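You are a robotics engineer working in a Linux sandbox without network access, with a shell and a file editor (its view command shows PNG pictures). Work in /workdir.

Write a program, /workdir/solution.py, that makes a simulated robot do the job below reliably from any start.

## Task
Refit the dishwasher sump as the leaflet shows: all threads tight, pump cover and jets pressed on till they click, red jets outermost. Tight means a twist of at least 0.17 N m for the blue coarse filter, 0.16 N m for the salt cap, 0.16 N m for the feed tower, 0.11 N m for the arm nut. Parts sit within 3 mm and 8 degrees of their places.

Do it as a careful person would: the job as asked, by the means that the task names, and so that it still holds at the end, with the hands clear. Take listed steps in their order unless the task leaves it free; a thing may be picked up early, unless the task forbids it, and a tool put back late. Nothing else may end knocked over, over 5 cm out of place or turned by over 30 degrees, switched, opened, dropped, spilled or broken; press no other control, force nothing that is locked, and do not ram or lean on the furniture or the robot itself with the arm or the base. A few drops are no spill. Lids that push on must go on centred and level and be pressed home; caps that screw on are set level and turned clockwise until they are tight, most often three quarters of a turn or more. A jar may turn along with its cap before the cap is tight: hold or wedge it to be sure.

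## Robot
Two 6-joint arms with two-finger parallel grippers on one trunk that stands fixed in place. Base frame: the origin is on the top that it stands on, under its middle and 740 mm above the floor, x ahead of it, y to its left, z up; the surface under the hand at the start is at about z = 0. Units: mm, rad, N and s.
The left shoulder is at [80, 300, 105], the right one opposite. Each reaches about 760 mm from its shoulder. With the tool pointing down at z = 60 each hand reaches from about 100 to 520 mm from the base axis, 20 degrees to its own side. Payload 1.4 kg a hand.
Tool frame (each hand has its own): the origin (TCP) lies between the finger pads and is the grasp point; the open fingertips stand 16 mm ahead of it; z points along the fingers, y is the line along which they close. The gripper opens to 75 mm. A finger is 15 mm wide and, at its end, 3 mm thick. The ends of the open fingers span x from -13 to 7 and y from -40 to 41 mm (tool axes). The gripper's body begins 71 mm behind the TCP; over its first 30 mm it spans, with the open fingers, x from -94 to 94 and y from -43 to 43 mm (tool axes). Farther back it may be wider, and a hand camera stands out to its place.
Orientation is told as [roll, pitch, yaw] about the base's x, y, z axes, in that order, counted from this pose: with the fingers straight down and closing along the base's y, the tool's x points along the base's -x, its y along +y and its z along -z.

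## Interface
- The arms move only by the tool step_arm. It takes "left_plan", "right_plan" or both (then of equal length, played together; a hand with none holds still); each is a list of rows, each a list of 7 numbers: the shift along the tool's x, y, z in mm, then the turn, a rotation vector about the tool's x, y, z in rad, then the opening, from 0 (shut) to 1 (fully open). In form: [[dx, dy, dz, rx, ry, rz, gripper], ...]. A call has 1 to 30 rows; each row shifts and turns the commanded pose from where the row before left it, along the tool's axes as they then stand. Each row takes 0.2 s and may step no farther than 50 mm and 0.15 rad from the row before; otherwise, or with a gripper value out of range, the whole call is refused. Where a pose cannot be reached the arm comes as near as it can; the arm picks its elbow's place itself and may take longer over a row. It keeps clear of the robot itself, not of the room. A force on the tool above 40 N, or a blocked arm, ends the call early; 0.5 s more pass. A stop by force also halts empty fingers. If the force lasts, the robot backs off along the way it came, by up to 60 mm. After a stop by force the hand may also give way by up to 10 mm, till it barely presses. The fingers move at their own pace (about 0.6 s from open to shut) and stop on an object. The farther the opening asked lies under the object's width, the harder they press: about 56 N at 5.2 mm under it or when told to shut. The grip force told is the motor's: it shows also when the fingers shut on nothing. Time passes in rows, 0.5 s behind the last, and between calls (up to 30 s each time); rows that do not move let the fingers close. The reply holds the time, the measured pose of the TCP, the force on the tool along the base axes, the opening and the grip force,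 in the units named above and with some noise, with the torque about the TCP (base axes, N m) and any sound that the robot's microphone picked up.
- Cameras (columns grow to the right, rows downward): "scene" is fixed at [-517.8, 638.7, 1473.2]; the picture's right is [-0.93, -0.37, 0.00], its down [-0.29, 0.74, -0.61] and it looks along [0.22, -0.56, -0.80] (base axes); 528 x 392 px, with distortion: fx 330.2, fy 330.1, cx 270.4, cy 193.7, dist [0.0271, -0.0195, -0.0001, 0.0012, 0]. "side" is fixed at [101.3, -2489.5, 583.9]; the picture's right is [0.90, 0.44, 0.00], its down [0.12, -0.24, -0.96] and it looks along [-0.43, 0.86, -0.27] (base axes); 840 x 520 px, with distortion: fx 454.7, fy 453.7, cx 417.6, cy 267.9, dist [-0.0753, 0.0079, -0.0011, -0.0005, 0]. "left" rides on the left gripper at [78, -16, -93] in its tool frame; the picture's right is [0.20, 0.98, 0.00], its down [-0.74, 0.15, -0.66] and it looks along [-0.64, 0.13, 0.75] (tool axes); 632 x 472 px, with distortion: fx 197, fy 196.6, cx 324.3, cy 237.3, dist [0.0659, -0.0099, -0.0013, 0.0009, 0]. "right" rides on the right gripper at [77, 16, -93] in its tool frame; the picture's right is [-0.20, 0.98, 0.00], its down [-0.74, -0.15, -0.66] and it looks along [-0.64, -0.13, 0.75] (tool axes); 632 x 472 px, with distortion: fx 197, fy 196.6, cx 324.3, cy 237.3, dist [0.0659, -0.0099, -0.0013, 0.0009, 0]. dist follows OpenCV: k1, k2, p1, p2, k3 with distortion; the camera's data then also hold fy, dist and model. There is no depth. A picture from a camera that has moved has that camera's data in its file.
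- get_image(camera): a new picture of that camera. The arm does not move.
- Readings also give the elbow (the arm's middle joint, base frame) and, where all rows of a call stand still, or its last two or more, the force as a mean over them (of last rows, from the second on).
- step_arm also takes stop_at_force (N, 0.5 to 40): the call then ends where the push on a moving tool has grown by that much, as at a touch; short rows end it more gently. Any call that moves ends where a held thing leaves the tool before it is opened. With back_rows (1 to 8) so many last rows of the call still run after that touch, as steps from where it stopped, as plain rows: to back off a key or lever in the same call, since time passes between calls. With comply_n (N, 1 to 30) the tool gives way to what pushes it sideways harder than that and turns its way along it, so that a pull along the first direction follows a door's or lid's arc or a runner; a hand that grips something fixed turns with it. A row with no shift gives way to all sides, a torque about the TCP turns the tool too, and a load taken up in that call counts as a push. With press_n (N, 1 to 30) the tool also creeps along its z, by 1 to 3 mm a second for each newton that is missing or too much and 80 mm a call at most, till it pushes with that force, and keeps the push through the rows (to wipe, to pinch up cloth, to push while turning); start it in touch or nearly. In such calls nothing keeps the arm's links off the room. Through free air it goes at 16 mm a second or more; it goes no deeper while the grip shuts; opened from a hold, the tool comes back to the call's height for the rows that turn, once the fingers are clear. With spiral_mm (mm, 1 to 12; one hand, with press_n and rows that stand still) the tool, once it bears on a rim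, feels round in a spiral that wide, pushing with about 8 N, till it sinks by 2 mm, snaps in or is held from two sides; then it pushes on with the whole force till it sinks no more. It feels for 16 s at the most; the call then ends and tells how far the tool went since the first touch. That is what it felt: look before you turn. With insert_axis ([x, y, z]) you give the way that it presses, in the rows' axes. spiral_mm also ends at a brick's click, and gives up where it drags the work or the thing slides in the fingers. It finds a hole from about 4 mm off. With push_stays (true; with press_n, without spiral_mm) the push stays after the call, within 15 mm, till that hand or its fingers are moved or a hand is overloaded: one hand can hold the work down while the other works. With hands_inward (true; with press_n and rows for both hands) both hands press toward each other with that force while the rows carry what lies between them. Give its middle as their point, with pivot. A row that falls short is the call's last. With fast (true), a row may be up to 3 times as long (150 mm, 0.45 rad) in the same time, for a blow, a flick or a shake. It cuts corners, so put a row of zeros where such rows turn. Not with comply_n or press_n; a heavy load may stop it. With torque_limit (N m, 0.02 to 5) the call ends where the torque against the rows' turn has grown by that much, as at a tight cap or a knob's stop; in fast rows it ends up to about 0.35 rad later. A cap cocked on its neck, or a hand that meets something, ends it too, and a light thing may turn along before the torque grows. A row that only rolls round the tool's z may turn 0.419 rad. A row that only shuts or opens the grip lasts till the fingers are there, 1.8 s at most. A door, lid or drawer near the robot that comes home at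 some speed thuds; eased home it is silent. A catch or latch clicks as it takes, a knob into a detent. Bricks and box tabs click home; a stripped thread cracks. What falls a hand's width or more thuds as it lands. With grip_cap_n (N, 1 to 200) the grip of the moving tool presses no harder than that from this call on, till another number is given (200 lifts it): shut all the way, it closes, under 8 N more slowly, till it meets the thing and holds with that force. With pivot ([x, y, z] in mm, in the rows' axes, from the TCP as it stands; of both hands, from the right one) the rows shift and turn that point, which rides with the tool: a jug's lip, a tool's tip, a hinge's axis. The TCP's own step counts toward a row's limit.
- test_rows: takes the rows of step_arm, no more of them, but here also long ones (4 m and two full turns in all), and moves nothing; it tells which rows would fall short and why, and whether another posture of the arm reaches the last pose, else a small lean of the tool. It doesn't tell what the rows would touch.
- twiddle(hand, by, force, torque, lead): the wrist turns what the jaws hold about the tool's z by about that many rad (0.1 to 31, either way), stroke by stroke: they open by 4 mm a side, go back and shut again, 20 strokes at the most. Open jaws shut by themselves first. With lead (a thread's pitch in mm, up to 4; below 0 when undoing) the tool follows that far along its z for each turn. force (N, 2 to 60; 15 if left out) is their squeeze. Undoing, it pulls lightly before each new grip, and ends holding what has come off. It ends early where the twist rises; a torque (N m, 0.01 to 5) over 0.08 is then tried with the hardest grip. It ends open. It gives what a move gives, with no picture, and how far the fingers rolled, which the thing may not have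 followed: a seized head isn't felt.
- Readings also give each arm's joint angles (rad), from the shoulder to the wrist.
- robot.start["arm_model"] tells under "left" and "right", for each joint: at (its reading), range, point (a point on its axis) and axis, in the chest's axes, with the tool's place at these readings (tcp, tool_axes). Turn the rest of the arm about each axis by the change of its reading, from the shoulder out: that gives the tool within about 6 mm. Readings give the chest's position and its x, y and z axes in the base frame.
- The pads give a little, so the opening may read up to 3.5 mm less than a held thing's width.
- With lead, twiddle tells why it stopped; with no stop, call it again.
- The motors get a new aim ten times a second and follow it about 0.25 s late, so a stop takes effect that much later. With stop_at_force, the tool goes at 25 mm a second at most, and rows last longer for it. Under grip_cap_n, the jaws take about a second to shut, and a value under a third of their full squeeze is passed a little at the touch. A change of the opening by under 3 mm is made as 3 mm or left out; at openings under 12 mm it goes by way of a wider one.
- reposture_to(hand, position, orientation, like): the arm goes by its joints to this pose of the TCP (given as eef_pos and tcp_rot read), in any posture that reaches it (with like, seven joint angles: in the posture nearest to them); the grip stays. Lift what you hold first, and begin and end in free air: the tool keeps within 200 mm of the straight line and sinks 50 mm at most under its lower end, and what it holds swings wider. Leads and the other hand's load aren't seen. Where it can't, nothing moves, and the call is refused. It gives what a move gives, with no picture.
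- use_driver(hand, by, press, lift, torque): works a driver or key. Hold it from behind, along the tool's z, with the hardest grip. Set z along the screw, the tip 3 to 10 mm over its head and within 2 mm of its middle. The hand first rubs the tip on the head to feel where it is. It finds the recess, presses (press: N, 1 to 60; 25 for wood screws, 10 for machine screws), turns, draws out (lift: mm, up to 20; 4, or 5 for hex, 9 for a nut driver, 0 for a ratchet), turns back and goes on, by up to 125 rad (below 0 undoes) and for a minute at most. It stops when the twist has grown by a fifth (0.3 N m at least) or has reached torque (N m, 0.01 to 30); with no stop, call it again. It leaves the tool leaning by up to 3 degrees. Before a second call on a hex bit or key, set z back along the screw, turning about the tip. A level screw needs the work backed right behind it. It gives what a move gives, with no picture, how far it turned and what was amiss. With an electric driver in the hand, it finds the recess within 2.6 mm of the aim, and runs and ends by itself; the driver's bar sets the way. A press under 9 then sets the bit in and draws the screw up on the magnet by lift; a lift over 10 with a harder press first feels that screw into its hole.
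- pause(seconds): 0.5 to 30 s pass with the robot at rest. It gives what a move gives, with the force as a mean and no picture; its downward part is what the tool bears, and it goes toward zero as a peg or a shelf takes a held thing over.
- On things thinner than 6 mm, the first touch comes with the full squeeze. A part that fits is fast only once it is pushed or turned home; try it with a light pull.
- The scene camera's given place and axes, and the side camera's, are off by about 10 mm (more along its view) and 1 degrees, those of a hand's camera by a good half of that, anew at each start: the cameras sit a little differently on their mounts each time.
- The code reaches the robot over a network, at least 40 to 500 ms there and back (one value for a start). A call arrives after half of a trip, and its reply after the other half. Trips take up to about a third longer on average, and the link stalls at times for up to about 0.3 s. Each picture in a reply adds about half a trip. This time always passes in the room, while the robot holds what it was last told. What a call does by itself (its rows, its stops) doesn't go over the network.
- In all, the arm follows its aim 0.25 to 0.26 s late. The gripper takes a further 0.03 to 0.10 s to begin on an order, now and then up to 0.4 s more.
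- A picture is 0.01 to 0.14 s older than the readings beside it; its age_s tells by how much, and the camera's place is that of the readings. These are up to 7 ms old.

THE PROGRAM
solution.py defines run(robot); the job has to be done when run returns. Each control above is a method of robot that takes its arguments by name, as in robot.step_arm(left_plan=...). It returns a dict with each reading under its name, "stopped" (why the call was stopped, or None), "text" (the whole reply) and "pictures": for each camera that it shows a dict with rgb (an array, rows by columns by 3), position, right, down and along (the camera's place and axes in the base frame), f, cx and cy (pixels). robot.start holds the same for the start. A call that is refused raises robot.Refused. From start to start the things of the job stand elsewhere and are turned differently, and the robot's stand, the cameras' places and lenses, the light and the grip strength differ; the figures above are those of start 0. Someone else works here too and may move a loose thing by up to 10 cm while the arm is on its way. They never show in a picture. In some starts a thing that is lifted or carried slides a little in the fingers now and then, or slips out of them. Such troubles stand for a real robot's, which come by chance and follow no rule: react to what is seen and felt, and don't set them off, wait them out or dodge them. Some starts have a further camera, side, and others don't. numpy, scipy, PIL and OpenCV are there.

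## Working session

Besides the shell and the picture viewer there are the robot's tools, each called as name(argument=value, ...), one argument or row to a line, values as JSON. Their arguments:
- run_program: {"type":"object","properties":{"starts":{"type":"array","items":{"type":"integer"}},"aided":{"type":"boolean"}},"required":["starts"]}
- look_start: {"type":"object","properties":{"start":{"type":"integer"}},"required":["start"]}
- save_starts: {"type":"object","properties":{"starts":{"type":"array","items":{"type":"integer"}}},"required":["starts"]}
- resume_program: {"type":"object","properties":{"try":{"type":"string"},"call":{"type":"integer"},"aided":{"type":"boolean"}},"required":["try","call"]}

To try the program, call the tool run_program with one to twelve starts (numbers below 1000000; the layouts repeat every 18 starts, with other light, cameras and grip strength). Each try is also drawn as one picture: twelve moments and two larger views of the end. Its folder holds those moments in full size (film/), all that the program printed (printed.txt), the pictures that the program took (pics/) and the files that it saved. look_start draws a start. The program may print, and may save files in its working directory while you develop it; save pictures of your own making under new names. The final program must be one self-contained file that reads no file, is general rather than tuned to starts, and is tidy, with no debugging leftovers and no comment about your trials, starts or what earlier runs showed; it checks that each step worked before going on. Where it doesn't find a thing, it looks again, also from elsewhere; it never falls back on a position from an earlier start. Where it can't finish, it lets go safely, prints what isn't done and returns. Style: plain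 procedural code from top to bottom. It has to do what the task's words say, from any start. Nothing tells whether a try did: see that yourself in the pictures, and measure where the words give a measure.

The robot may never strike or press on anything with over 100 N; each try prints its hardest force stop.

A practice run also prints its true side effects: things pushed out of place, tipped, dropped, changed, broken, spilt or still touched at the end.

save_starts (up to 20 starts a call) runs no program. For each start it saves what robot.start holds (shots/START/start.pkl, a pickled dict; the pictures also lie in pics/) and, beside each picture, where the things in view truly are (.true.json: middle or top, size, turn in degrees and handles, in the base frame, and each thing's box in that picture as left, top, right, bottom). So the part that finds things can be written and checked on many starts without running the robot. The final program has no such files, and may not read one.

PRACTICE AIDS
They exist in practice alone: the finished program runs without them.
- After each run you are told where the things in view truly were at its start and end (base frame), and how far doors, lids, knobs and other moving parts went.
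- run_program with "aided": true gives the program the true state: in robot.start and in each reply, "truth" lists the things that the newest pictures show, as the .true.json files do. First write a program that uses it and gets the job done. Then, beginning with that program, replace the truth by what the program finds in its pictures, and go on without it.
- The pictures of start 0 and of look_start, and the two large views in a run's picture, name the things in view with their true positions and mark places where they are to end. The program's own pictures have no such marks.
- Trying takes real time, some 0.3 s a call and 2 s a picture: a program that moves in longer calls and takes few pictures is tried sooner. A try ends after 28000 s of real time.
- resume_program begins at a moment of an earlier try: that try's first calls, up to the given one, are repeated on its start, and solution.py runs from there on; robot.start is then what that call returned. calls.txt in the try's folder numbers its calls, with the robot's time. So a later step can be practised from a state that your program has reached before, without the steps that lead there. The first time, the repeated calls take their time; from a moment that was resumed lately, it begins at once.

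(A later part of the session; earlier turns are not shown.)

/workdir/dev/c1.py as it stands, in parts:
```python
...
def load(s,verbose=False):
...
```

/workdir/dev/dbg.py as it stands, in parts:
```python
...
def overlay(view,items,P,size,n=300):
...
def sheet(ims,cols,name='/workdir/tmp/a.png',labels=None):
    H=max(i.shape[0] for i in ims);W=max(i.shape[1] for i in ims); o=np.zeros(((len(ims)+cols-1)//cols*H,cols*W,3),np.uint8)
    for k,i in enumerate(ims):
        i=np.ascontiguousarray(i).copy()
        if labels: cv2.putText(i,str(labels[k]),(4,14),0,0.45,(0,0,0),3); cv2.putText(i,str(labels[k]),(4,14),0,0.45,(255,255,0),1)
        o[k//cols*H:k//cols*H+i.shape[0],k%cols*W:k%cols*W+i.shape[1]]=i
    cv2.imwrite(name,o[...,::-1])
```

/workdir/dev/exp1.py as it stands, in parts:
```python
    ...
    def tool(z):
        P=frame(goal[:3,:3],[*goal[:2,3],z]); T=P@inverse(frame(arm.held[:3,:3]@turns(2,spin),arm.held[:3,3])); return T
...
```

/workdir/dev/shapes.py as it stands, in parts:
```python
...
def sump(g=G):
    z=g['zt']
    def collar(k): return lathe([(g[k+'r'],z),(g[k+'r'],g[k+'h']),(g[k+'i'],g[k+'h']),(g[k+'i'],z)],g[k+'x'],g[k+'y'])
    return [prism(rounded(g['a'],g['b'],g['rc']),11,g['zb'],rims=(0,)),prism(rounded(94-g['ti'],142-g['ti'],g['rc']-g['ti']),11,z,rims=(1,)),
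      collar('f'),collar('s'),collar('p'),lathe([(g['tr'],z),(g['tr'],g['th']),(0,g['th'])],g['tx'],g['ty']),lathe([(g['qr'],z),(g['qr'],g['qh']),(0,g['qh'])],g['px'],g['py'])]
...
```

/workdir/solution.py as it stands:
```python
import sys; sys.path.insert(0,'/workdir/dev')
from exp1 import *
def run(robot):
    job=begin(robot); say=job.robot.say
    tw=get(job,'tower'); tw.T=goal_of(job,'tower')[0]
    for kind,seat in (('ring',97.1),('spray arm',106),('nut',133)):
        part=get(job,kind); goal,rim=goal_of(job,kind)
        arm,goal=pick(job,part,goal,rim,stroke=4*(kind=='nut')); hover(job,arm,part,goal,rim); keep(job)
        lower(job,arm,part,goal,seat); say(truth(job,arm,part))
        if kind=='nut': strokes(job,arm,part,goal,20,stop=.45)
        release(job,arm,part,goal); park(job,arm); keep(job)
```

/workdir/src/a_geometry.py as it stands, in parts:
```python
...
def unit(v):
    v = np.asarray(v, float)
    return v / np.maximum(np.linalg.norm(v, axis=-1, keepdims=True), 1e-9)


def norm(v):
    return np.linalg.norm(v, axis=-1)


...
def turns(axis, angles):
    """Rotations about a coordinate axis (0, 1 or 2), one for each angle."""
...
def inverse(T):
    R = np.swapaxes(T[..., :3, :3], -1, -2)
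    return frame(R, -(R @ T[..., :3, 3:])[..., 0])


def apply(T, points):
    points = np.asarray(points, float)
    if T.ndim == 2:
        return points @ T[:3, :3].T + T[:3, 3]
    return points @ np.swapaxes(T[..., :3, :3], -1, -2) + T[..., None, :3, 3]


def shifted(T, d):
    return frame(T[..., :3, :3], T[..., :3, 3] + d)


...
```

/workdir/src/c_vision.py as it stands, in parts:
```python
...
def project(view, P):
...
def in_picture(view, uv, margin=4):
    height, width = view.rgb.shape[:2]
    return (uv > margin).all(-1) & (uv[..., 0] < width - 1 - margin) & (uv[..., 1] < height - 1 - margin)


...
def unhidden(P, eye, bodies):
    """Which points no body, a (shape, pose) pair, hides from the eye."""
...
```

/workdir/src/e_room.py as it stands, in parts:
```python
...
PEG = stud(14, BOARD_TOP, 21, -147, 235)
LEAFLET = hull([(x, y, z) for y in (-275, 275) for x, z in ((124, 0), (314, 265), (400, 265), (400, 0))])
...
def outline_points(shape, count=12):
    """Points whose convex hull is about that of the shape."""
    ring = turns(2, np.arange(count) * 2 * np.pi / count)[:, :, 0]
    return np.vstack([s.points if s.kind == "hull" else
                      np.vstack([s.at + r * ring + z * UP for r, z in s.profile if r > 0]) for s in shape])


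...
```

```bash
cd /workdir; cat dev/c1.py; cat dev/lib0.py | head -90; cat runs/006_start4/solution.py; ls runs/006_start4 runs/006_start4/pics | head -50
```

```text
import sys; sys.path.insert(0,'/workdir/src')
from d_robot import *
import pickle,time
np.set_printoptions(precision=2,suppress=True,linewidth=200)
def load(s,verbose=False):
    L=pickle.load(open(f'../runs/006_start{s}/log.pkl','rb'))['pics']; st=pickle.load(open(f'../shots/{s}/start.pkl','rb'))
    job=Record(parts=[],arms={h:new_arm(st,h) for h in ('left','right')}); t0=time.time(); sight=[]; o=[]
    for h,arm in job.arms.items():
        ps=[p for p in L if p['hand']==h and p['tag']=='survey']
        o.append(round(calibrate_mount(arm,[(p,frame(p['pose'][1],p['pose'][0])) for p in ps]),2))
    def setq(p):
        arm=job.arms[p['hand']]; q=joints_for(arm.base,frame(p['pose'][1],p['pose'][0])); arm.sense=np.where(abs(q-arm.q)>.004,np.sign(q-arm.q),arm.sense); arm.q=q; arm.width=p['width']; return arm
    for p in L:
        if p['tag']=='survey':
            arm=setq(p); p['view']=v=make_view(p,np.eye(4)); place_view(arm,v); sight.append((arm,v))
    t1=time.time(); f=find_sump(job,sight); t2=time.time()
    print(s,o,'sump',job.sump[:3,3],[t['centre'] for t in pickle.load(open(f'../runs/006_start{s}/things.pkl','rb')) if 'sump' in t['name']],round(f.score,2),'t',round(t1-t0,1),round(t2-t1,1))
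    sv=[p for p in L if p['tag']=='survey']
    sv.sort(key=lambda p:-len(visible_edges(p['view'],SUMP,job.sump)[0]))
    for p in sv+[p for p in L if p['tag'] not in('survey','fingers')]:
        arm=setq(p); v=p['view']=make_view(p,np.eye(4)); arm2=Record(**arm.__dict__); place_view(arm,v); T=v.T
        f=locate_view(job,arm,v)
        if verbose: print(p['hand'],p['tag'][:8],f.count,round(f.score,2),difference(v.T,T)*[1,1,1,57,57,57])
    if verbose: print('t',time.time()-t2)
    for p in L:
        if 'view' in p:
            arm=setq(p); p['f']=locate_view(job,arm,p['view'],learn=False) if p['tag']=='survey' else None
    return job,L
if __name__=='__main__':
    for s in sys.argv[1:]: load(int(s),len(sys.argv)<4)
import time, pickle
from kin import *
np.set_printoptions(precision=2,suppress=True,linewidth=200)
class B: pass
S=B()
def init(robot):
    S.robot=robot; S.r=robot.start
    st=robot.start if 'arm_model' in robot.start else pickle.load(open('/workdir/shots/0/start.pkl','rb'))
    S.m={h:model(st,h) for h in ('left','right')}
    S.g={h:1.0 for h in S.m}; S.log=[]
def pose(h):
    return np.array(S.r[h+'_eef_pos'], float), Rot.from_euler('xyz', S.r[h+'_tcp_rot']).as_matrix() @ R0
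def joints(h): return np.array(S.r[h+'_joint angles'])[IDX]
def torows(poses,g):
    out=[]
    for (p,R),(p1,R1) in zip(poses,poses[1:]):
        out.append([*map(float,R.T@(p1-p)),*map(float,logr(R.T@R1)),float(g)])
    return out
def line(p,R,p1,R1,step=40,turn=0.13):
    w=logr(R.T@R1)
    n=int(max(1,np.ceil(np.linalg.norm(p1-p)/step),np.ceil(np.linalg.norm(w)/turn)))
    return [(p+(p1-p)*i/n,R@rodr(w*i/n)) for i in range(n+1)]
def step(h,rows,**k):
    S.r=S.robot.step_arm(**{h+'_plan':rows},**k)
    extra=[l for l in S.r['text'].split('\n') if not l.startswith(('t:','left_','right_','chest','left joints','right joints','head'))]
    if extra: print('   !',extra)
    return S.r
def go(h,p1,R1,g=None,jointspace=False,**k):
    p1=np.array(p1,float)
    if g is not None: S.g[h]=g
    p,R=pose(h)
    if jointspace:
        q0,_=ik(S.m[h],p,R,joints(h),clip=False); q1,e=ik(S.m[h],p1,R1,q0)
        if e>0.5: print('unreachable',e)
        n=2
        while True:
            ps=[fk(S.m[h],q0+(q1-q0)*i/n)[:2] for i in range(n+1)]
            rows=np.array(torows(ps,S.g[h]))
            if np.linalg.norm(rows[:,:3],axis=1).max()<45 and np.linalg.norm(rows[:,3:6],axis=1).max()<0.14: break
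            n+=1
        rows=rows.tolist()
    else: rows=torows(line(p,R,p1,R1),S.g[h])
    for i in range(0,len(rows),30): step(h,rows[i:i+30],**k)
    p,R=pose(h)
    print(h,'asked',p1,'err',p-p1,np.degrees(logr(R@R1.T)),S.r['stopped'],'F',S.r[h+'_wrist_force'],'t',S.r['t'])
def pic(h,tag=''):
    q=S.robot.get_image(camera=h)
    d=dict(q['pictures'][h]); d['hand']=h; d['tag']=tag; d['truth']=q.get('truth')
    if h in S.m: d['pose']=pose(h); d['q']=joints(h); d['width']=S.r[h+'_gripper_width']
    S.log.append(d)
    return d
def save(): pickle.dump(S.log,open('log.pkl','wb'))
def radial(h,p,pitch,spin=0):
    b=S.m[h]['pt'][0]
    yaw=np.degrees(np.arctan2(p[1]-b[1],p[0]-b[0]))
    return rpy(0,-pitch,yaw)@rodr(np.array([0,0,np.radians(spin)]))

def jpath(h,p,R,p1,R1):
    q0,_=ik(S.m[h],p,R,joints(h),clip=False); q1,e=ik(S.m[h],p1,R1,q0)
    if e>0.5:
        q1,e=ik(S.m[h],p1,R1,None)
        if e>0.5: print('unreachable',p1,e); return None
    n=2
    while True:
        ps=[fk(S.m[h],q0+(q1-q0)*i/n)[:2] for i in range(n+1)]
        rows=np.array(torows(ps,1))
        if np.linalg.norm(rows[:,:3],axis=1).max()<45 and np.linalg.norm(rows[:,3:6],axis=1).max()<0.14: return ps
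        n+=1
def cgo(h,p1,R1,g=None,js=True,quiet=False,**k):
    if not hasattr(S,'cmd'): S.cmd={x:pose(x) for x in S.m}; S.moves=[]
    p1=np.array(p1,float)
    if g is not None: S.g[h]=g
    ps=jpath(h,*S.cmd[h],p1,R1) if js else line(*S.cmd[h],p1,R1)
    if ps is None: return False
    rows=torows(ps,S.g[h])
    for i in range(0,len(rows),30): step(h,rows[i:i+30],**k)
    S.cmd[h]=ps[-1]
    p,R=pose(h)
    S.moves.append(dict(h=h,cmd=S.cmd[h],meas=(p,R),q=joints(h),F=S.r[h+'_wrist_force'],T=S.r[h+'_ft_torque']))
    if not quiet: print(h,'asked',p1,'err',p-p1,np.degrees(logr(R@R1.T)),S.r['stopped'],'t',S.r['t'])
    return True
def save(): pickle.dump(dict(pics=S.log,moves=getattr(S,'moves',[]),m=S.m),open('log.pkl','wb'))
import sys; sys.path.insert(0,'/workdir/dev')
from lib0 import *
def run(robot):
    init(robot); t0=time.time()
    things={}
    def note(tr):
        for t in tr or []:
            if 'tilt' in t and t['centre'][2]>0: things[(t['name'],round(t['centre'][0]/8),round(t['centre'][1]/8))]=t
    note(robot.start['truth'])
    def view(h,p,pitch,spin=0,g=None,tag=''):
        if cgo(h,p,radial(h,p,pitch,spin),g,quiet=True): note(pic(h,tag)['truth'])
    def polar(h,a,r,z):
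        s=1 if h=='left' else -1
        return np.array([60+r*np.cos(np.radians(a)),s*(300+r*np.sin(np.radians(a))),z])
    for h in ('left','right'):
        p=pose(h)[0]+[0,0,25]; cgo(h,p,radial(h,p,10),js=False,quiet=True)
    for h in ('left','right'):
        for a,r,z,pitch in [(45,280,240,20),(0,280,240,20),(-40,280,240,20),(-65,200,175,0),(-15,160,165,0),(40,160,165,0)]:
            view(h,polar(h,a,r,z),pitch,tag='survey')
        view(h,polar(h,20,250,300),60,g=1,tag='fingers')
        for g in (.6,.3,0):
            S.g[h]=g; step(h,[[0,0,0,0,0,0,g]]*3); pic(h,'fingers')
        cgo(h,polar(h,20,220,200),radial(h,polar(h,20,220,200),15),g=1,quiet=True)
    for h in ('left','right'):
        ts=[t for t in things.values() if t['size'][0]<300 and t['name']!='dishwasher sump' and (t['centre'][1]>0)==(h=='left')]
        b=S.m[h]['pt'][0]
        seen=[]
        for t in sorted(ts,key=lambda t:np.arctan2(t['centre'][1]-b[1],t['centre'][0]-b[0])):
            if any(np.linalg.norm(np.subtract(t['centre'],s))<5 for s in seen): continue
            seen.append(t['centre'])
            for pitch in (0,10,20,30,45,55):
                R=radial(h,t['centre'],pitch); p=np.array(t['centre'])-R[:,2]*60; p[2]=max(p[2],t['foot_top_z'][1]+35,105)
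                if ik(S.m[h],p,R)[1]<.5: break
            if abs(p[1]-S.cmd[h][0][1])+abs(p[0]-S.cmd[h][0][0])>0:
                up=S.cmd[h][0]*[1,1,0]+[0,0,160]; cgo(h,up,radial(h,up,30),quiet=True)
                up=p*[1,1,0]+[0,0,160]; cgo(h,up,radial(h,up,max(pitch,30)),quiet=True)
            view(h,p,pitch,tag=t['name'])
        up=S.cmd[h][0]*[1,1,0]+[0,0,160]; cgo(h,up,radial(h,up,30),quiet=True)
        cgo(h,polar(h,20,220,200),radial(h,polar(h,20,220,200),15),g=1,quiet=True)
    for d in S.log: d['truth']=None
    pickle.dump(list(things.values()),open('things.pkl','wb'))
    save(); print('real',t0,time.time())
runs/006_start4:
calls.txt
film
film.png
log.pkl
pics
printed.txt
solution.py
things.pkl

runs/006_start4/pics:
000_left.json
000_left.png
000_right.json
000_right.png
000_scene.json
000_scene.png
000_side.json
000_side.png
004_left.json
004_left.png
007_left.json
007_left.png
009_left.json
009_left.png
011_left.json
011_left.png
014_left.json
014_left.png
016_left.json
016_left.png
019_left.json
019_left.png
021_left.json
021_left.png
023_left.json
023_left.png
026_left.json
026_left.png
029_right.json
029_right.png
032_right.json
032_right.png
034_right.json
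034_right.png
036_right.json
036_right.png
039_right.json
039_right.png
041_right.json
```

```bash
cd /workdir/dev; cat > c2.py <<'E'
from c1 import *
for s in (1,2,4,5,6,7,11,12,13,14,16,17):
    job,L=load(s); th=pickle.load(open(f'../runs/006_start{s}/things.pkl','rb'))
    su=[t['centre'] for t in th if 'sump' in t['name']][0]; off=job.sump[:3,3]-[su[0],su[1],0]
    P=[]
    for p in L:
        if 'view' in p:
            v=p['view']; v.slopes=None; v.tone=None; v.tag=p['tag']; v.hand=p['hand']; P.append(v)
    for t in th: t['centre']=np.array(t['centre'])+off
    pickle.dump((job,P,th),open(f'../tmp/s{s}.pkl','wb'))
E
time python c2.py; cat > c3.py <<'E'
from dbg import *
def cached(s):
    job,P,th=pickle.load(open(f'/workdir/tmp/s{s}.pkl','rb'))
    for v in P: v.tone=cv2.GaussianBlur(np.log(v.rgb.astype(np.float32) + 40), (0, 0), 0.6)
    return job,P,th
if __name__=='__main__':
    job,P,th=cached(int(sys.argv[1]))
    sheet([cv2.resize(v.rgb[:330],None,fx=.8,fy=.8,interpolation=cv2.INTER_AREA) for v in P if v.tag=='survey'],3)
E
python c3.py 14
```

```text
1 [0.79, 0.82] sump [395.46 -32.62  -0.  ] [[400.0, -40.0, 32.0]] 0.61 t 0.4 1.7
2 [0.77, 0.79] sump [405.14 166.38   0.  ] [[400.0, 160.0, 32.0], [633.0, 160.0, 133.0]] 0.68 t 0.3 1.7
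4 [0.76, 0.86] sump [403.63  62.48   0.  ] [[400.0, 60.0, 32.0], [633.0, 60.0, 133.0]] 0.67 t 0.4 1.7
5 [0.74, 0.84] sump [406.98 166.62   0.  ] [[400.0, 160.0, 32.0]] 0.65 t 0.4 1.8
6 [0.77, 0.85] sump [405.81  56.95  -0.  ] [[400.0, 60.0, 32.0], [634.0, 69.0, 133.0]] 0.66 t 0.4 1.9
7 [0.75, 0.85] sump [393.21  63.96  -0.  ] [[400.0, 60.0, 32.0], [623.0, 67.0, 133.0]] 0.68 t 0.4 1.7
11 [0.78, 0.87] sump [403.04   8.14   0.  ] [[400.0, 10.0, 32.0], [633.0, 10.0, 133.0]] 0.68 t 0.3 1.7
12 [0.75, 0.84] sump [401.76 161.89   0.  ] [[400.0, 160.0, 32.0], [628.0, 173.0, 133.0]] 0.62 t 0.3 1.6
13 [0.76, 0.87] sump [353.88 -37.55  -0.  ] [[570.0, -100.0, 133.0], [350.0, -40.0, 32.0]] 0.7 t 0.3 1.8
14 [0.78, 0.85] sump [396.46 107.78   0.  ] [[400.0, 110.0, 32.0], [633.0, 103.0, 133.0]] 0.67 t 0.3 1.7
16 [0.82, 0.83] sump [397.87 260.44  -0.  ] [[400.0, 260.0, 32.0]] 0.71 t 0.4 1.9
17 [0.74, 0.82] sump [402.02 258.84   0.  ] [[400.0, 260.0, 32.0], [620.0, 260.0, 133.0]] 0.65 t 0.5 1.7
real	0m40.588s
user	0m37.104s
sys	0m0.937s
```

View /workdir/tmp/a.png

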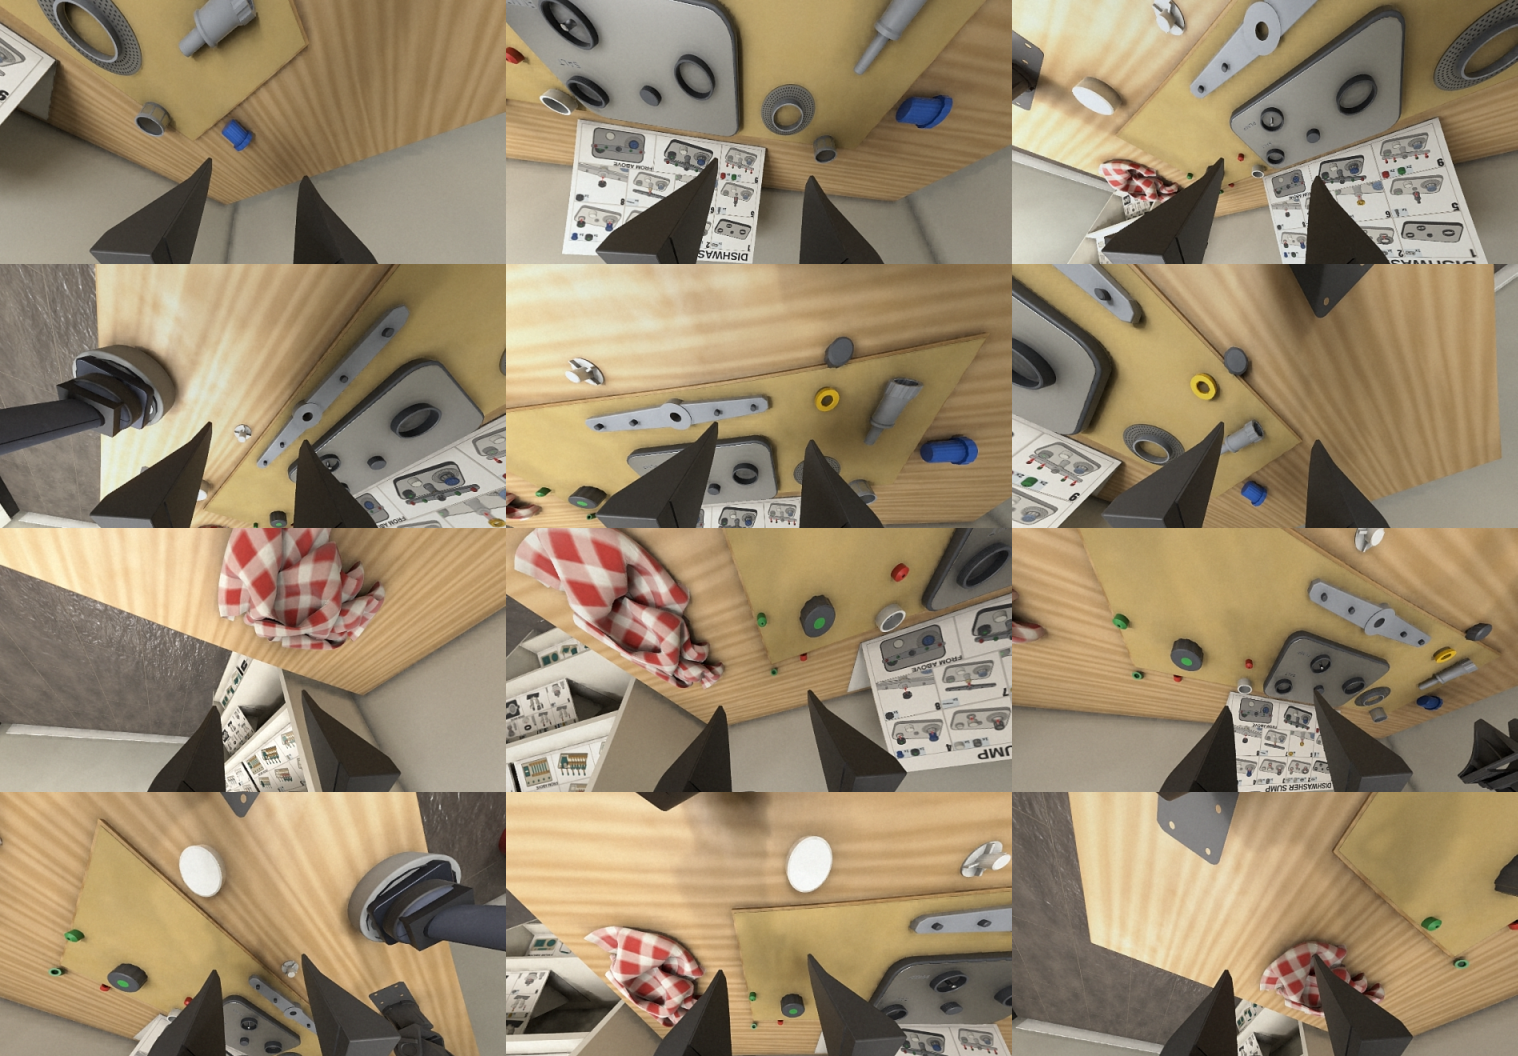

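```bash
cd /workdir/dev; cat > c4.py <<'E'
from c3 import *
names=['flat sieve','salt strainer','pump impeller','fine filter','pump cover','salt cap','blue coarse filter','feed tower','yellow bearing ring','arm nut','red jet','green jet']
ims=[];lab=[]
for s in (1,4,5,6,7,12,13,14,16,17):
    job,P,th=cached(s)
    for n in names:
        ts=sorted([t for t in th if t['name']==n],key=lambda t:-t['tilt'])
        vs=[v for v in P if v.tag==n]
        if not vs: ims.append(np.zeros((125,125,3),np.uint8)); lab.append(''); continue
        t=ts[0]; v=min(vs,key=lambda v:norm(v.tool[:3,3]-t['centre']))
        ims.append(overlay(v,[],t['centre'],max(t['size'])*1.5,125)); lab.append(f"{s} {t['tilt']}")
sheet(ims,12,labels=lab)
E
python c4.py
```

```text
(no output)
```

View /workdir/tmp/a.png

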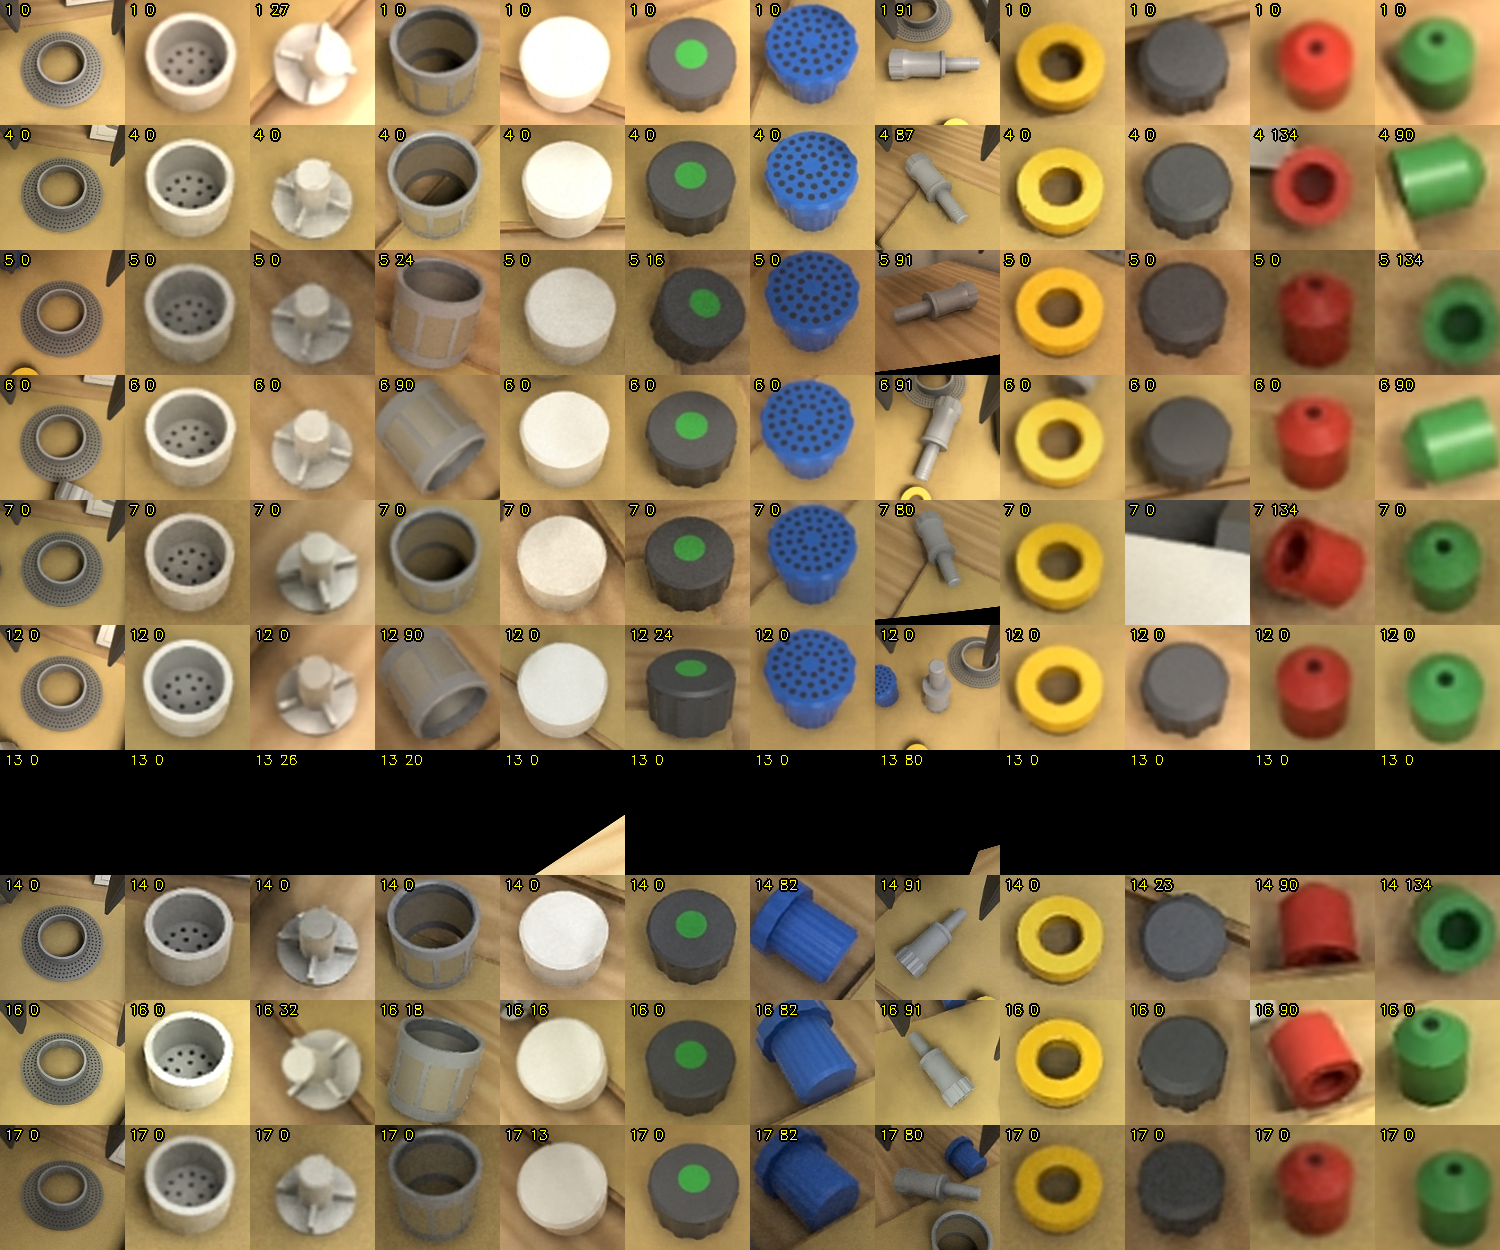

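```bash
cd /workdir/dev; sed -i "s/if 'sump' in t\['name'\]\]\[0\]/if t['name']=='dishwasher sump'][0]/; s/for s in (1,2,4,5,6,7,11,12,13,14,16,17):/for s in map(int,sys.argv[1:]):/" c2.py; python c2.py 13 2 4 6 7 11 12 14 17 >/dev/null; cat > c5.py <<'E'
from c3 import *
def sample(v,P,others=()):
    uv=project(v,P); ok=in_picture(v,uv); ok[ok]=unhidden(P[ok],v.T[:3,3],list(v.blockers)+list(others))
    u=uv[ok].round().astype(int); return np.log(v.rgb[u[:,1],u[:,0]]+12.)
F=lambda c:np.stack([(c[...,0]+c[...,1])/2-c[...,2],c[...,1]-c[...,0],c.mean(-1)],-1)
np.set_printoptions(precision=2)
ims=[]
for s in (1,2,4,5,6,7,11,12,13,14,16,17):
    job,P,th=cached(s); rng=np.random.default_rng(0)
    plate=apply(job.sump,rng.uniform([-80,-125,35],[80,125,35],(300,3))); board=apply(job.sump,rng.uniform([-185,-415,11],[100,415,11],(1500,3))); board=board[(abs(board[:,1]-job.sump[1,3])>170)]
    for h in('left','right'):
        V=[v for v in P if v.hand==h and v.tag=='survey']
        pl=[F(sample(v,plate)) for v in V]; bo=[F(sample(v,board)) for v in V]
        g=np.median(np.vstack(pl),0); b=np.median(np.vstack(bo),0)
        print(s,h[0],g,b-g,'| per view board y',np.array([np.median(x[:,0]) for x in bo if len(x)>50]),'lum',np.array([np.median(x[:,2]) for x in bo if len(x)>50]))
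        if s in(1,5,14,16):
            for v in (V[1],V[4]):
                f=F(np.log(cv2.GaussianBlur(v.rgb,(0,0),.7)+12.)); y=(f[...,0]-g[0])/(b[0]-g[0])
                ims.append(cv2.resize(cv2.applyColorMap((y.clip(0,1.5)*170).astype(np.uint8),cv2.COLORMAP_JET)[:300,:,::-1],None,fx=.62,fy=.62))
sheet(ims,4)
E
python c5.py
```

```text
1 l [ 0.15 -0.07  5.16] [ 0.37 -0.11 -0.02] | per view board y [0.53 0.48 0.53 0.53 0.53] lum [5.13 5.21 5.05 5.19 5.19]
1 r [ 0.21 -0.11  4.92] [ 0.35 -0.09  0.28] | per view board y [0.59 0.56 0.56 0.49 0.52 0.59] lum [5.14 5.26 5.14 5.34 5.27 5.21]
2 l [ 0.16 -0.02  5.14] [ 0.37 -0.1   0.04] | per view board y [0.54 0.55 0.52 0.52 0.53 0.55] lum [5.13 4.9  5.35 5.3  5.08 5.06]
2 r [ 0.21 -0.07  4.62] [ 0.38 -0.11  0.37] | per view board y [0.59 0.58 0.58 0.58 0.57] lum [4.97 4.9  5.1  5.   5.05]
4 l [ 0.17 -0.05  5.13] [ 0.37 -0.11  0.02] | per view board y [0.56 0.55 0.52 0.53 0.55 0.54] lum [5.2  5.11 5.19 5.1  5.13 5.19]
4 r [ 0.2  -0.06  4.83] [ 0.35 -0.1   0.34] | per view board y [0.56 0.55 0.53 0.55 0.55] lum [5.15 5.06 5.24 5.16 5.2 ]
5 l [ 0.21 -0.13  5.  ] [ 0.38 -0.11 -0.  ] | per view board y [0.61 0.61 0.59 0.58 0.6  0.61] lum [4.95 4.76 5.22 5.13 4.98 4.86]
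5 r [ 0.16 -0.06  4.54] [ 0.38 -0.11  0.37] | per view board y [0.55 0.54 0.54 0.54 0.53] lum [4.98 4.78 5.03 4.88 4.97]
6 l [ 0.17 -0.07  5.07] [ 0.38 -0.11 -0.01] | per view board y [0.56 0.56 0.53 0.54 0.56 0.56] lum [5.16 4.96 5.1  5.07 5.03 5.14]
6 r [ 0.2  -0.08  4.81] [ 0.34 -0.1   0.33] | per view board y [0.57 0.55 0.53 0.55 0.55] lum [5.08 5.07 5.22 5.1  5.17]
7 l [ 0.13 -0.03  4.93] [ 0.39 -0.12 -0.  ] | per view board y [0.52 0.52 0.51 0.52 0.52 0.52] lum [4.94 4.87 4.97 4.95 4.87 4.99]
7 r [ 0.19 -0.07  4.7 ] [ 0.36 -0.11  0.32] | per view board y [0.56 0.55 0.54 0.56 0.56] lum [4.95 5.02 5.11 5.03 5.03]
11 l [ 0.15 -0.05  5.19] [ 0.38 -0.11 -0.01] | per view board y [0.12 0.53 0.52 0.55 0.53 0.53] lum [4.79 5.22 5.1  5.18 5.15 5.22]
11 r [ 0.19 -0.08  4.86] [ 0.36 -0.1   0.28] | per view board y [0.57 0.56 0.54 0.54 0.54 0.54] lum [5.17 5.12 5.13 5.09 5.14 5.2 ]
12 l [ 0.15 -0.07  5.11] [ 0.37 -0.11  0.05] | per view board y [0.54 0.54 0.51 0.51 0.52 0.54] lum [5.15 4.96 5.31 5.24 5.02 5.11]
12 r [ 0.13 -0.04  4.75] [ 0.37 -0.11  0.34] | per view board y [0.5  0.5  0.49 0.5  0.49] lum [5.07 5.   5.19 5.15 5.11]
13 l [ 0.1  -0.02  5.11] [ 0.37 -0.11  0.05] | per view board y [0.48 0.41 0.51 0.46 0.47] lum [5.14 5.3  4.91 5.17 5.27]
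13 r [ 0.12 -0.03  4.83] [ 0.35 -0.11  0.26] | per view board y [0.51 0.46 0.48 0.46 0.45 0.49] lum [4.92 5.27 5.08 5.14 5.14 5.04]
14 l [ 0.06 -0.01  4.96] [ 0.38 -0.11  0.05] | per view board y [0.45 0.46 0.43 0.42 0.44 0.45] lum [4.96 4.83 5.13 5.16 4.89 4.98]
14 r [ 0.1  -0.04  4.63] [ 0.37 -0.11  0.36] | per view board y [0.48 0.47 0.46 0.47 0.47] lum [4.91 4.94 5.11 5.   5.  ]
16 l [ 0.12 -0.01  5.12] [ 0.37 -0.11  0.08] | per view board y [0.52 0.51 0.48 0.48 0.47 0.53] lum [5.18 5.05 5.3  5.35 5.16 5.07]
16 r [ 0.19 -0.04  4.69] [ 0.36 -0.11  0.37] | per view board y [0.56 0.56 0.55 0.54] lum [5.16 4.93 5.12 5.08]
17 l [ 0.12 -0.03  4.86] [ 0.38 -0.12 -0.  ] | per view board y [0.52 0.51 0.49 0.49 0.5  0.53] lum [4.81 4.76 5.17 5.1  4.84 4.69]
17 r [ 0.17 -0.06  4.58] [ 0.37 -0.11  0.33] | per view board y [0.55 0.55 0.54 0.53] lum [5.05 4.78 4.92 5.06]
```

View /workdir/tmp/a.png

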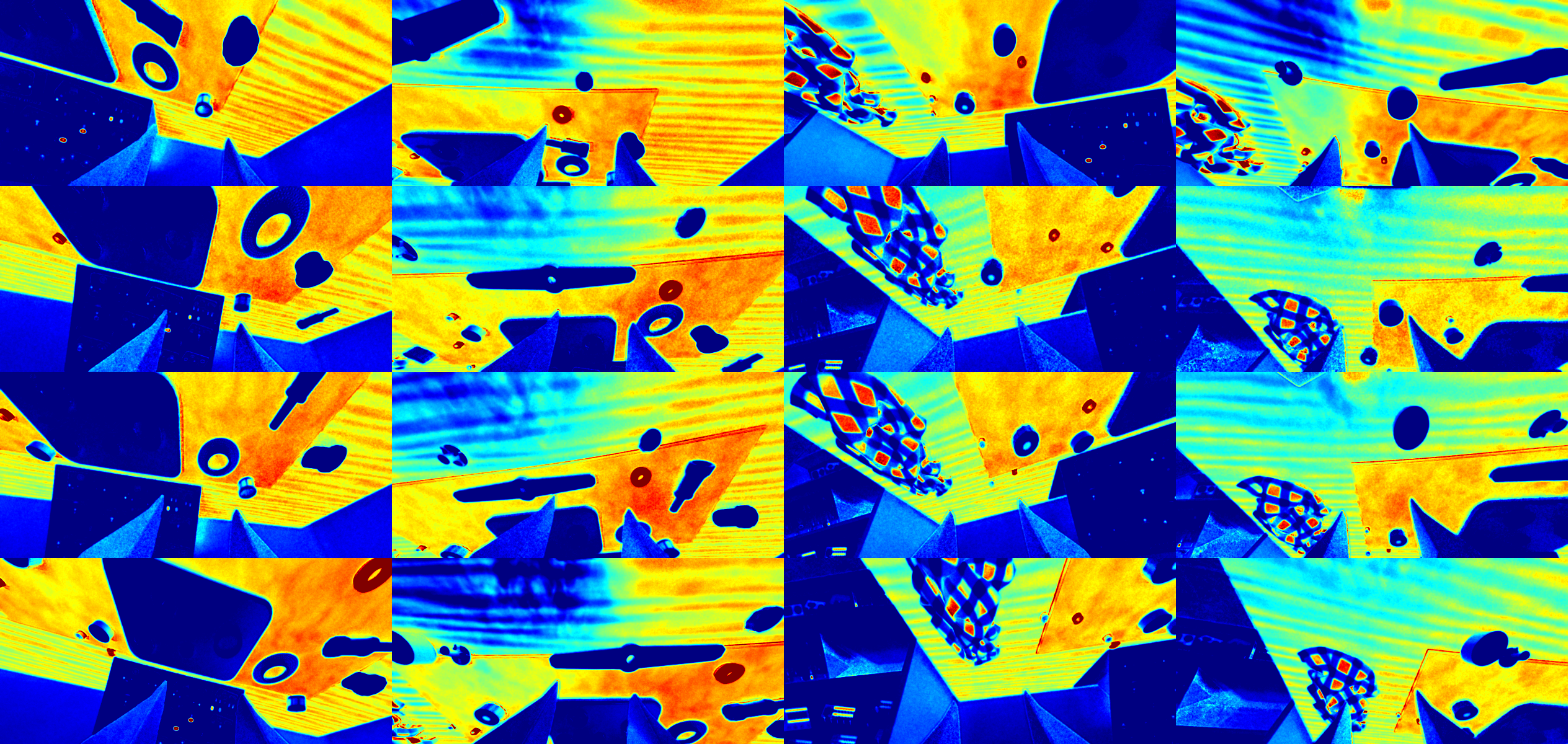

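```bash
cd /workdir/dev; cat > c6.py <<'E'
from c3 import *
ims=[]
for s,n in ((6,'fine filter'),(12,'fine filter'),(5,'fine filter'),(16,'fine filter'),(4,'fine filter'),(14,'fine filter'),(1,'fine filter'),(13,'fine filter'),(1,'feed tower'),(16,'feed tower'),(16,'pump impeller'),(14,'blue coarse filter')):
    job,P,th=cached(s); t=[t for t in th if t['name']==n][0]
    v=[v for v in P if v.tag==n][0]
    ims.append(overlay(v,[],t['centre'],max(t['size'])*1.5,370))
sheet(ims,4)
print([ (t['name'],t['size'],t['centre'],t['yaw']) for t in th if t['size'][0]>200])
E
python c6.py; python - <<'E'
import json,glob
for s in range(18):
    o={}
    for f in glob.glob(f'/workdir/shots/{s}/pics/*.true.json'):
        for t in json.load(open(f))['things']:
            if 'leaflet' in t['name'] or 'towel' in t['name']: o[t['name']]=(t['centre'],t['size'],t['yaw'])
    print(s,o)
E
```

```text
[('spray arm', [296.0, 46.0, 25.0], array([242.5, 107.8,  24. ]), -90.0), ('dishwasher sump', [284.0, 188.0, 42.0], array([396.5, 107.8,  32. ]), -90.0), ('beige work board', [840.0, 296.0, 21.0], array([354.5, 107.8,  11. ]), -90.0), ('sump leaflet', [420.0, 193.0, 265.0], array([629.5, 100.8, 133. ]), -91.0)]Traceback (most recent call last):
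  File "<stdin>", line 6, in <module>
KeyError: 'size'
```

View /workdir/tmp/a.png

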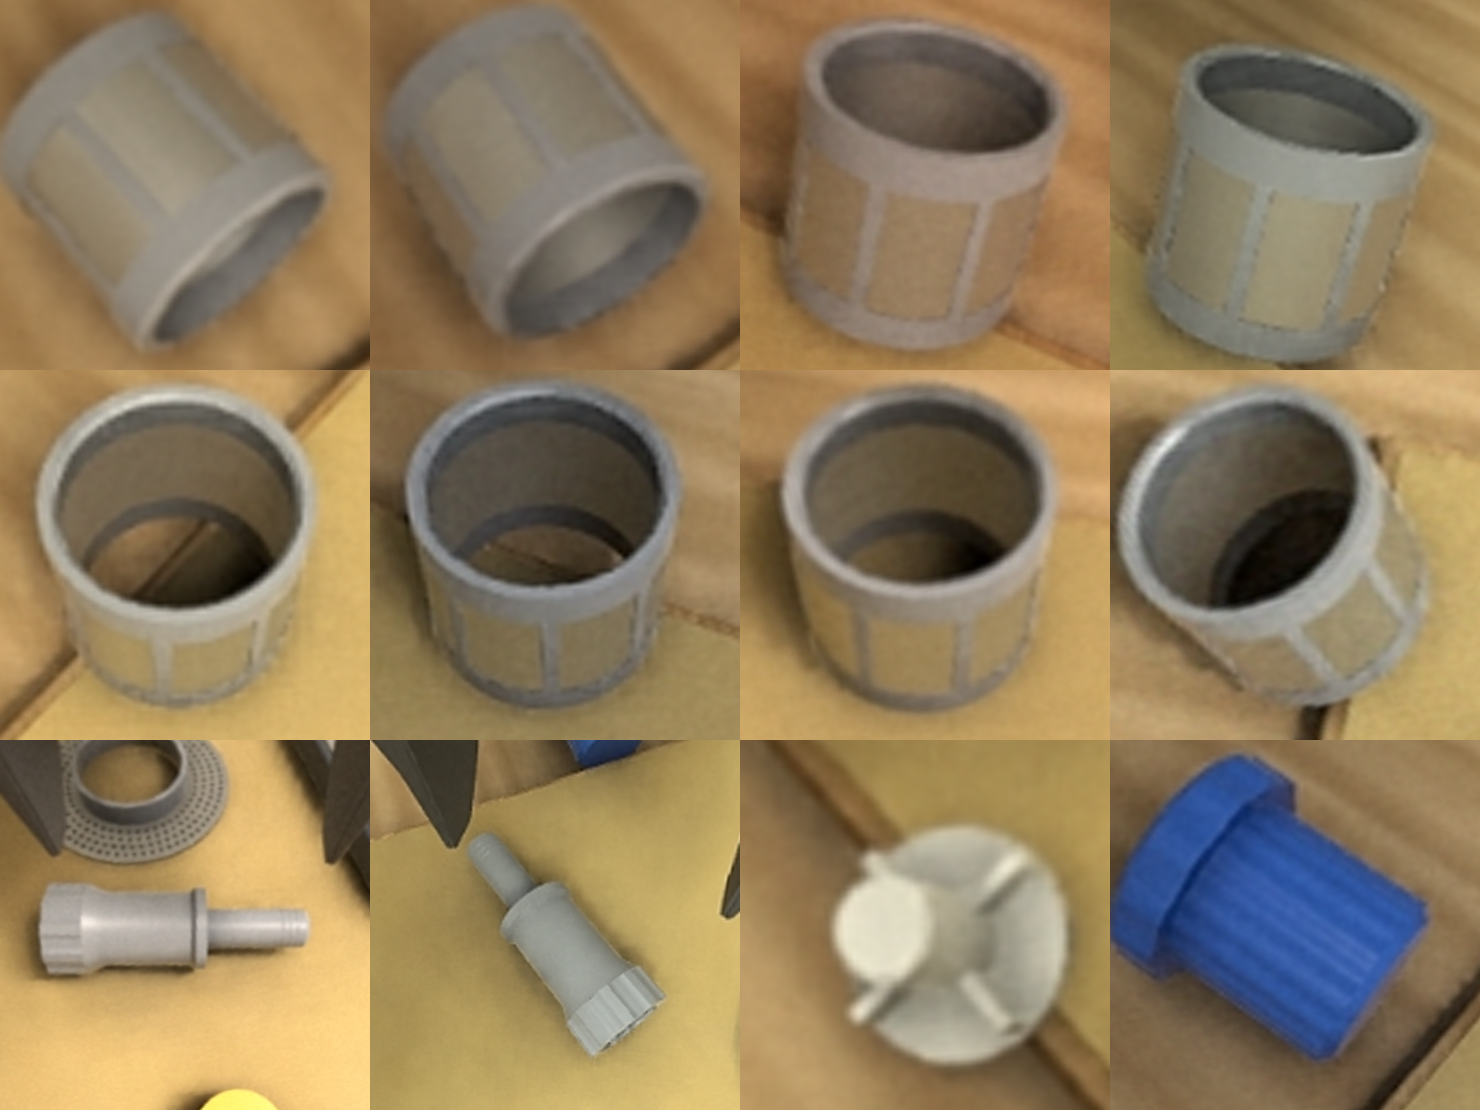

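```bash
cd /workdir; cat > src/g_finding.py <<'E'
from f_motion import *

# ---------------------------------------------------------------- finding loose parts

# Name, shape, colour, brightness against the bench, and the tilts in degrees at which the part rests.
PARTS = [("flat sieve", "sieve", "grey", (-.8, .1), (0, 180)),
         ("salt strainer", "strainer", "grey", (-.35, .9), (0, 90, 180)),
         ("impeller", "impeller", "grey", (-.3, .9), (0, 113)),
         ("fine filter", "fine filter", "grey", (-.7, .15), (0, 90, 180)),
         ("pump cover", "pump cover", "grey", (-.1, .9), (0, 90, 180)),
         ("salt cap", "salt cap", "grey", (-1.5, -.3), (0, 90, 180)),
         ("coarse filter", "coarse filter", "blue", (-2, 2), (0, 82, 180)),
         ("feed tower", "tower", "grey", (-.6, .4), (0, 91)),
         ("bearing ring", "ring", "yellow", (-2, 2), (0,)),
         ("spray arm", "spray arm", "grey", (-.5, .5), (0, 180)),
         ("arm nut", "nut", "grey", (-1.5, -.25), (0, 90, 180))]
PARTS += [(colour + " jet", "jet", colour, (-2, 2), (0, 90, 134, 180)) for colour in ("green", "red") for _ in range(2)]


def skin_points(shape, grown, count=48):
    """Points spread evenly over a shape's surface, or that far outside its rims."""
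    points = []
    for solid in shape:
        if solid.kind == "hull":
            for a, b in solid.edges:
                along = np.linspace(a, b, int(norm(b - a) / 12) + 1)
                out = unit(np.cross(b - a, UP))
                points += list(along + grown * out * np.sign(out @ (a - solid.at)))
            continue
        profile = solid.profile
        steps = np.diff(profile, axis=0)
        ends = np.cumsum(norm(steps) * (profile[1:, 0] + profile[:-1, 0]))
        at = (np.arange(count if len(shape) == 1 else 2) + 0.5) / (count if len(shape) == 1 else 2) * ends[-1]
        for k, (i, r, z) in enumerate(zip(np.searchsorted(ends, at), *[np.interp(at, np.r_[0, ends], c) for c in profile.T])):
            points.append(solid.at + (r * np.cos(2.4 * k), r * np.sin(2.4 * k), z))
    return np.array(points)


def new_part(name, kind, colour, shade, tilts):
    shape = SHAPES[kind]
    outline = outline_points(shape, 24)
    middle = UP * outline[:, 2].max() / 2
    return Record(name=name, kind=kind, shape=shape, colour=colour, shade=shade, tilts=np.radians(tilts), outline=outline,
                  middle=middle, size=norm(outline - middle).max(), T=None, score=0., fitted=False)


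def colour_features(view):
    """Yellowness, greenness and brightness of each pixel."""
    red, green, blue = np.moveaxis(np.log(cv2.GaussianBlur(view.rgb.astype(np.float32), (0, 0), 0.7) + 12), -1, 0)
    return np.stack([(red + green) / 2 - blue, green - red, (red + green + blue) / 3], -1)


def sample(picture, uv):
    return picture[uv[..., 1].round().astype(int).clip(0, picture.shape[0] - 1),
                   uv[..., 0].round().astype(int).clip(0, picture.shape[1] - 1)]


def shown(view, P, others=()):
    seen = in_picture(view, project(view, P))
    seen[seen] = unhidden(P[seen], view.T[:3, 3], [*view.blockers, *others])
    return seen


def learn_grey(job, arm, views):
    """Takes the sump's steel plate as what grey looks like to this hand's camera."""
    plate = apply(job.sump, [(x, y, PLATE_TOP) for x in range(-80, 81, 10) for y in range(-120, 121, 10)])
    seen = [sample(colour_features(v), project(v, plate[shown(v, plate)])) for v in views if v.arm is arm]
    if sum(map(len, seen)) > 50:
        arm.grey = np.median(np.vstack(seen), 0)[:2]


def colour_map(view, colour):
    """How much each pixel, from 0 to 1, has a colour."""
    if view.colours is None:
        features = colour_features(view)
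        yellow, green = np.moveaxis(features[..., :2] - view.arm.grey, -1, 0)
        evidence = {"grey": np.minimum.reduce([(0.2 - yellow) / 0.16, (yellow + 0.4) / 0.2, (0.3 - abs(green + 0.03)) / 0.2]),
                    "blue": (-0.42 - yellow) / 0.25, "red": (-0.52 - green) / 0.3, "green": (green - 0.17) / 0.2,
                    "yellow": np.minimum((yellow - 0.66) / 0.2, (green + 0.42) / 0.2)}
        view.colours = {k: (e + 0.5).clip(0, 1).astype(np.float32) for k, e in evidence.items()}
        view.colours["brightness"] = features[..., 2]
    return view.colours[colour]


def ground(job, P):
    """Height of what lies under points: the bench, the board, its peg or the sump's plate."""
    x, y, _ = np.moveaxis(apply(inverse(job.sump), P), -1, 0)
    return np.select([(abs(x) < 91) & (abs(y) < 139), np.hypot(x - PEG.at[0], y - PEG.at[1]) < 15,
                      (abs(x + 42) < 148) & (abs(y) < 420)], [PLATE_TOP, 21., BOARD_TOP], 0.)


def rested(job, part, T):
    """The poses raised or lowered until the part touches the ground."""
    P = apply(T, part.outline)
    return shifted(T, (ground(job, P) - P[..., 2]).max(-1)[..., None] * UP)


def resting_turns(part):
    """Ways that a part may be turned: resting on level ground, or leaning on the board's edge."""
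    if part.kind == "spray arm":
        return np.vstack([turns(2, np.arange(30) * np.pi / 30) @ turns(0, tilt) for tilt in part.tilts])
    count = 24 if part.kind == "tower" else 12
    return np.vstack([turns(2, np.arange(n) * 2 * np.pi / n) @ turns(1, tilt)
                      for tilt, n in [(t, count if np.sin(t) > 0.1 else 1) for t in part.tilts] + [(0.38, 4)]])


def silhouette(view, part, T):
    """Picture points just inside and just outside a part's outline."""
    uv = project(view, apply(T, part.outline))
    ring = unit(turns(2, np.arange(16) * np.pi / 8)[:, :2, 0])
    corners = uv[(uv @ ring.T).argmax(0)]
    margin = max(2.5, 3.5 * view.f[0] / norm(view.T[:3, 3] - T[:3, 3]))
    outside = corners + margin * ring
    between = [outside + (np.roll(outside, 1, 0) - outside) * t for t in (0, .33, .67)]
    return project(view, apply(T, skin_points(part.shape, 0))), np.vstack(between)
E
cd dev; cat > g1.py <<'E'
from c3 import *
from g_finding import *
ims=[]
for s in map(int,sys.argv[1:]):
    job,P,th=cached(s)
    for v in P: v.arm=job.arms[v.hand]
    V=[v for v in P if v.tag=='survey']
    for a in job.arms.values(): learn_grey(job,a,V)
    t0=time.time()
    X,Y=np.meshgrid(np.arange(80,600,3.),np.arange(-640,640,3.)+job.sump[1,3],indexing='ij'); G=np.stack([X,Y,0*X],-1).reshape(-1,3); G[:,2]=ground(job,G)+9
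    W=[];M={c:[] for c in('grey','blue','red','green','yellow')}
    for v in V:
        uv=project(v,G); w=shown(v,G,[(SUMP[:2]+[LEAFLET],job.sump)])/norm(G-v.T[:3,3])**3; W.append(w)
        for c in M: M[c].append(sample(colour_map(v,c),uv))
    W=np.array(W); print(time.time()-t0)
    m={c:((np.array(M[c])*W).sum(0)/(W.sum(0)+1e-12)).reshape(X.shape) for c in M}
    im=(m['grey'][...,None]*[200,200,200]+m['blue'][...,None]*[0,0,255]+m['red'][...,None]*[255,0,0]+m['green'][...,None]*[0,255,0]+m['yellow'][...,None]*[255,255,0]+((W>0).sum(0).reshape(X.shape)==0)[...,None]*[60,0,60]).clip(0,255).astype(np.uint8)
    ims.append(cv2.resize(im[::-1,::-1],None,fx=1.7,fy=1.7))
sheet(ims,2,labels=sys.argv[1:])
E
python g1.py 1 4 5 6 13 14 16 17
```

```text
1.1170082092285156
0.9912557601928711
1.0706486701965332
1.078686237335205
1.416595458984375
0.9566869735717773
2.010364532470703
1.1572167873382568
```

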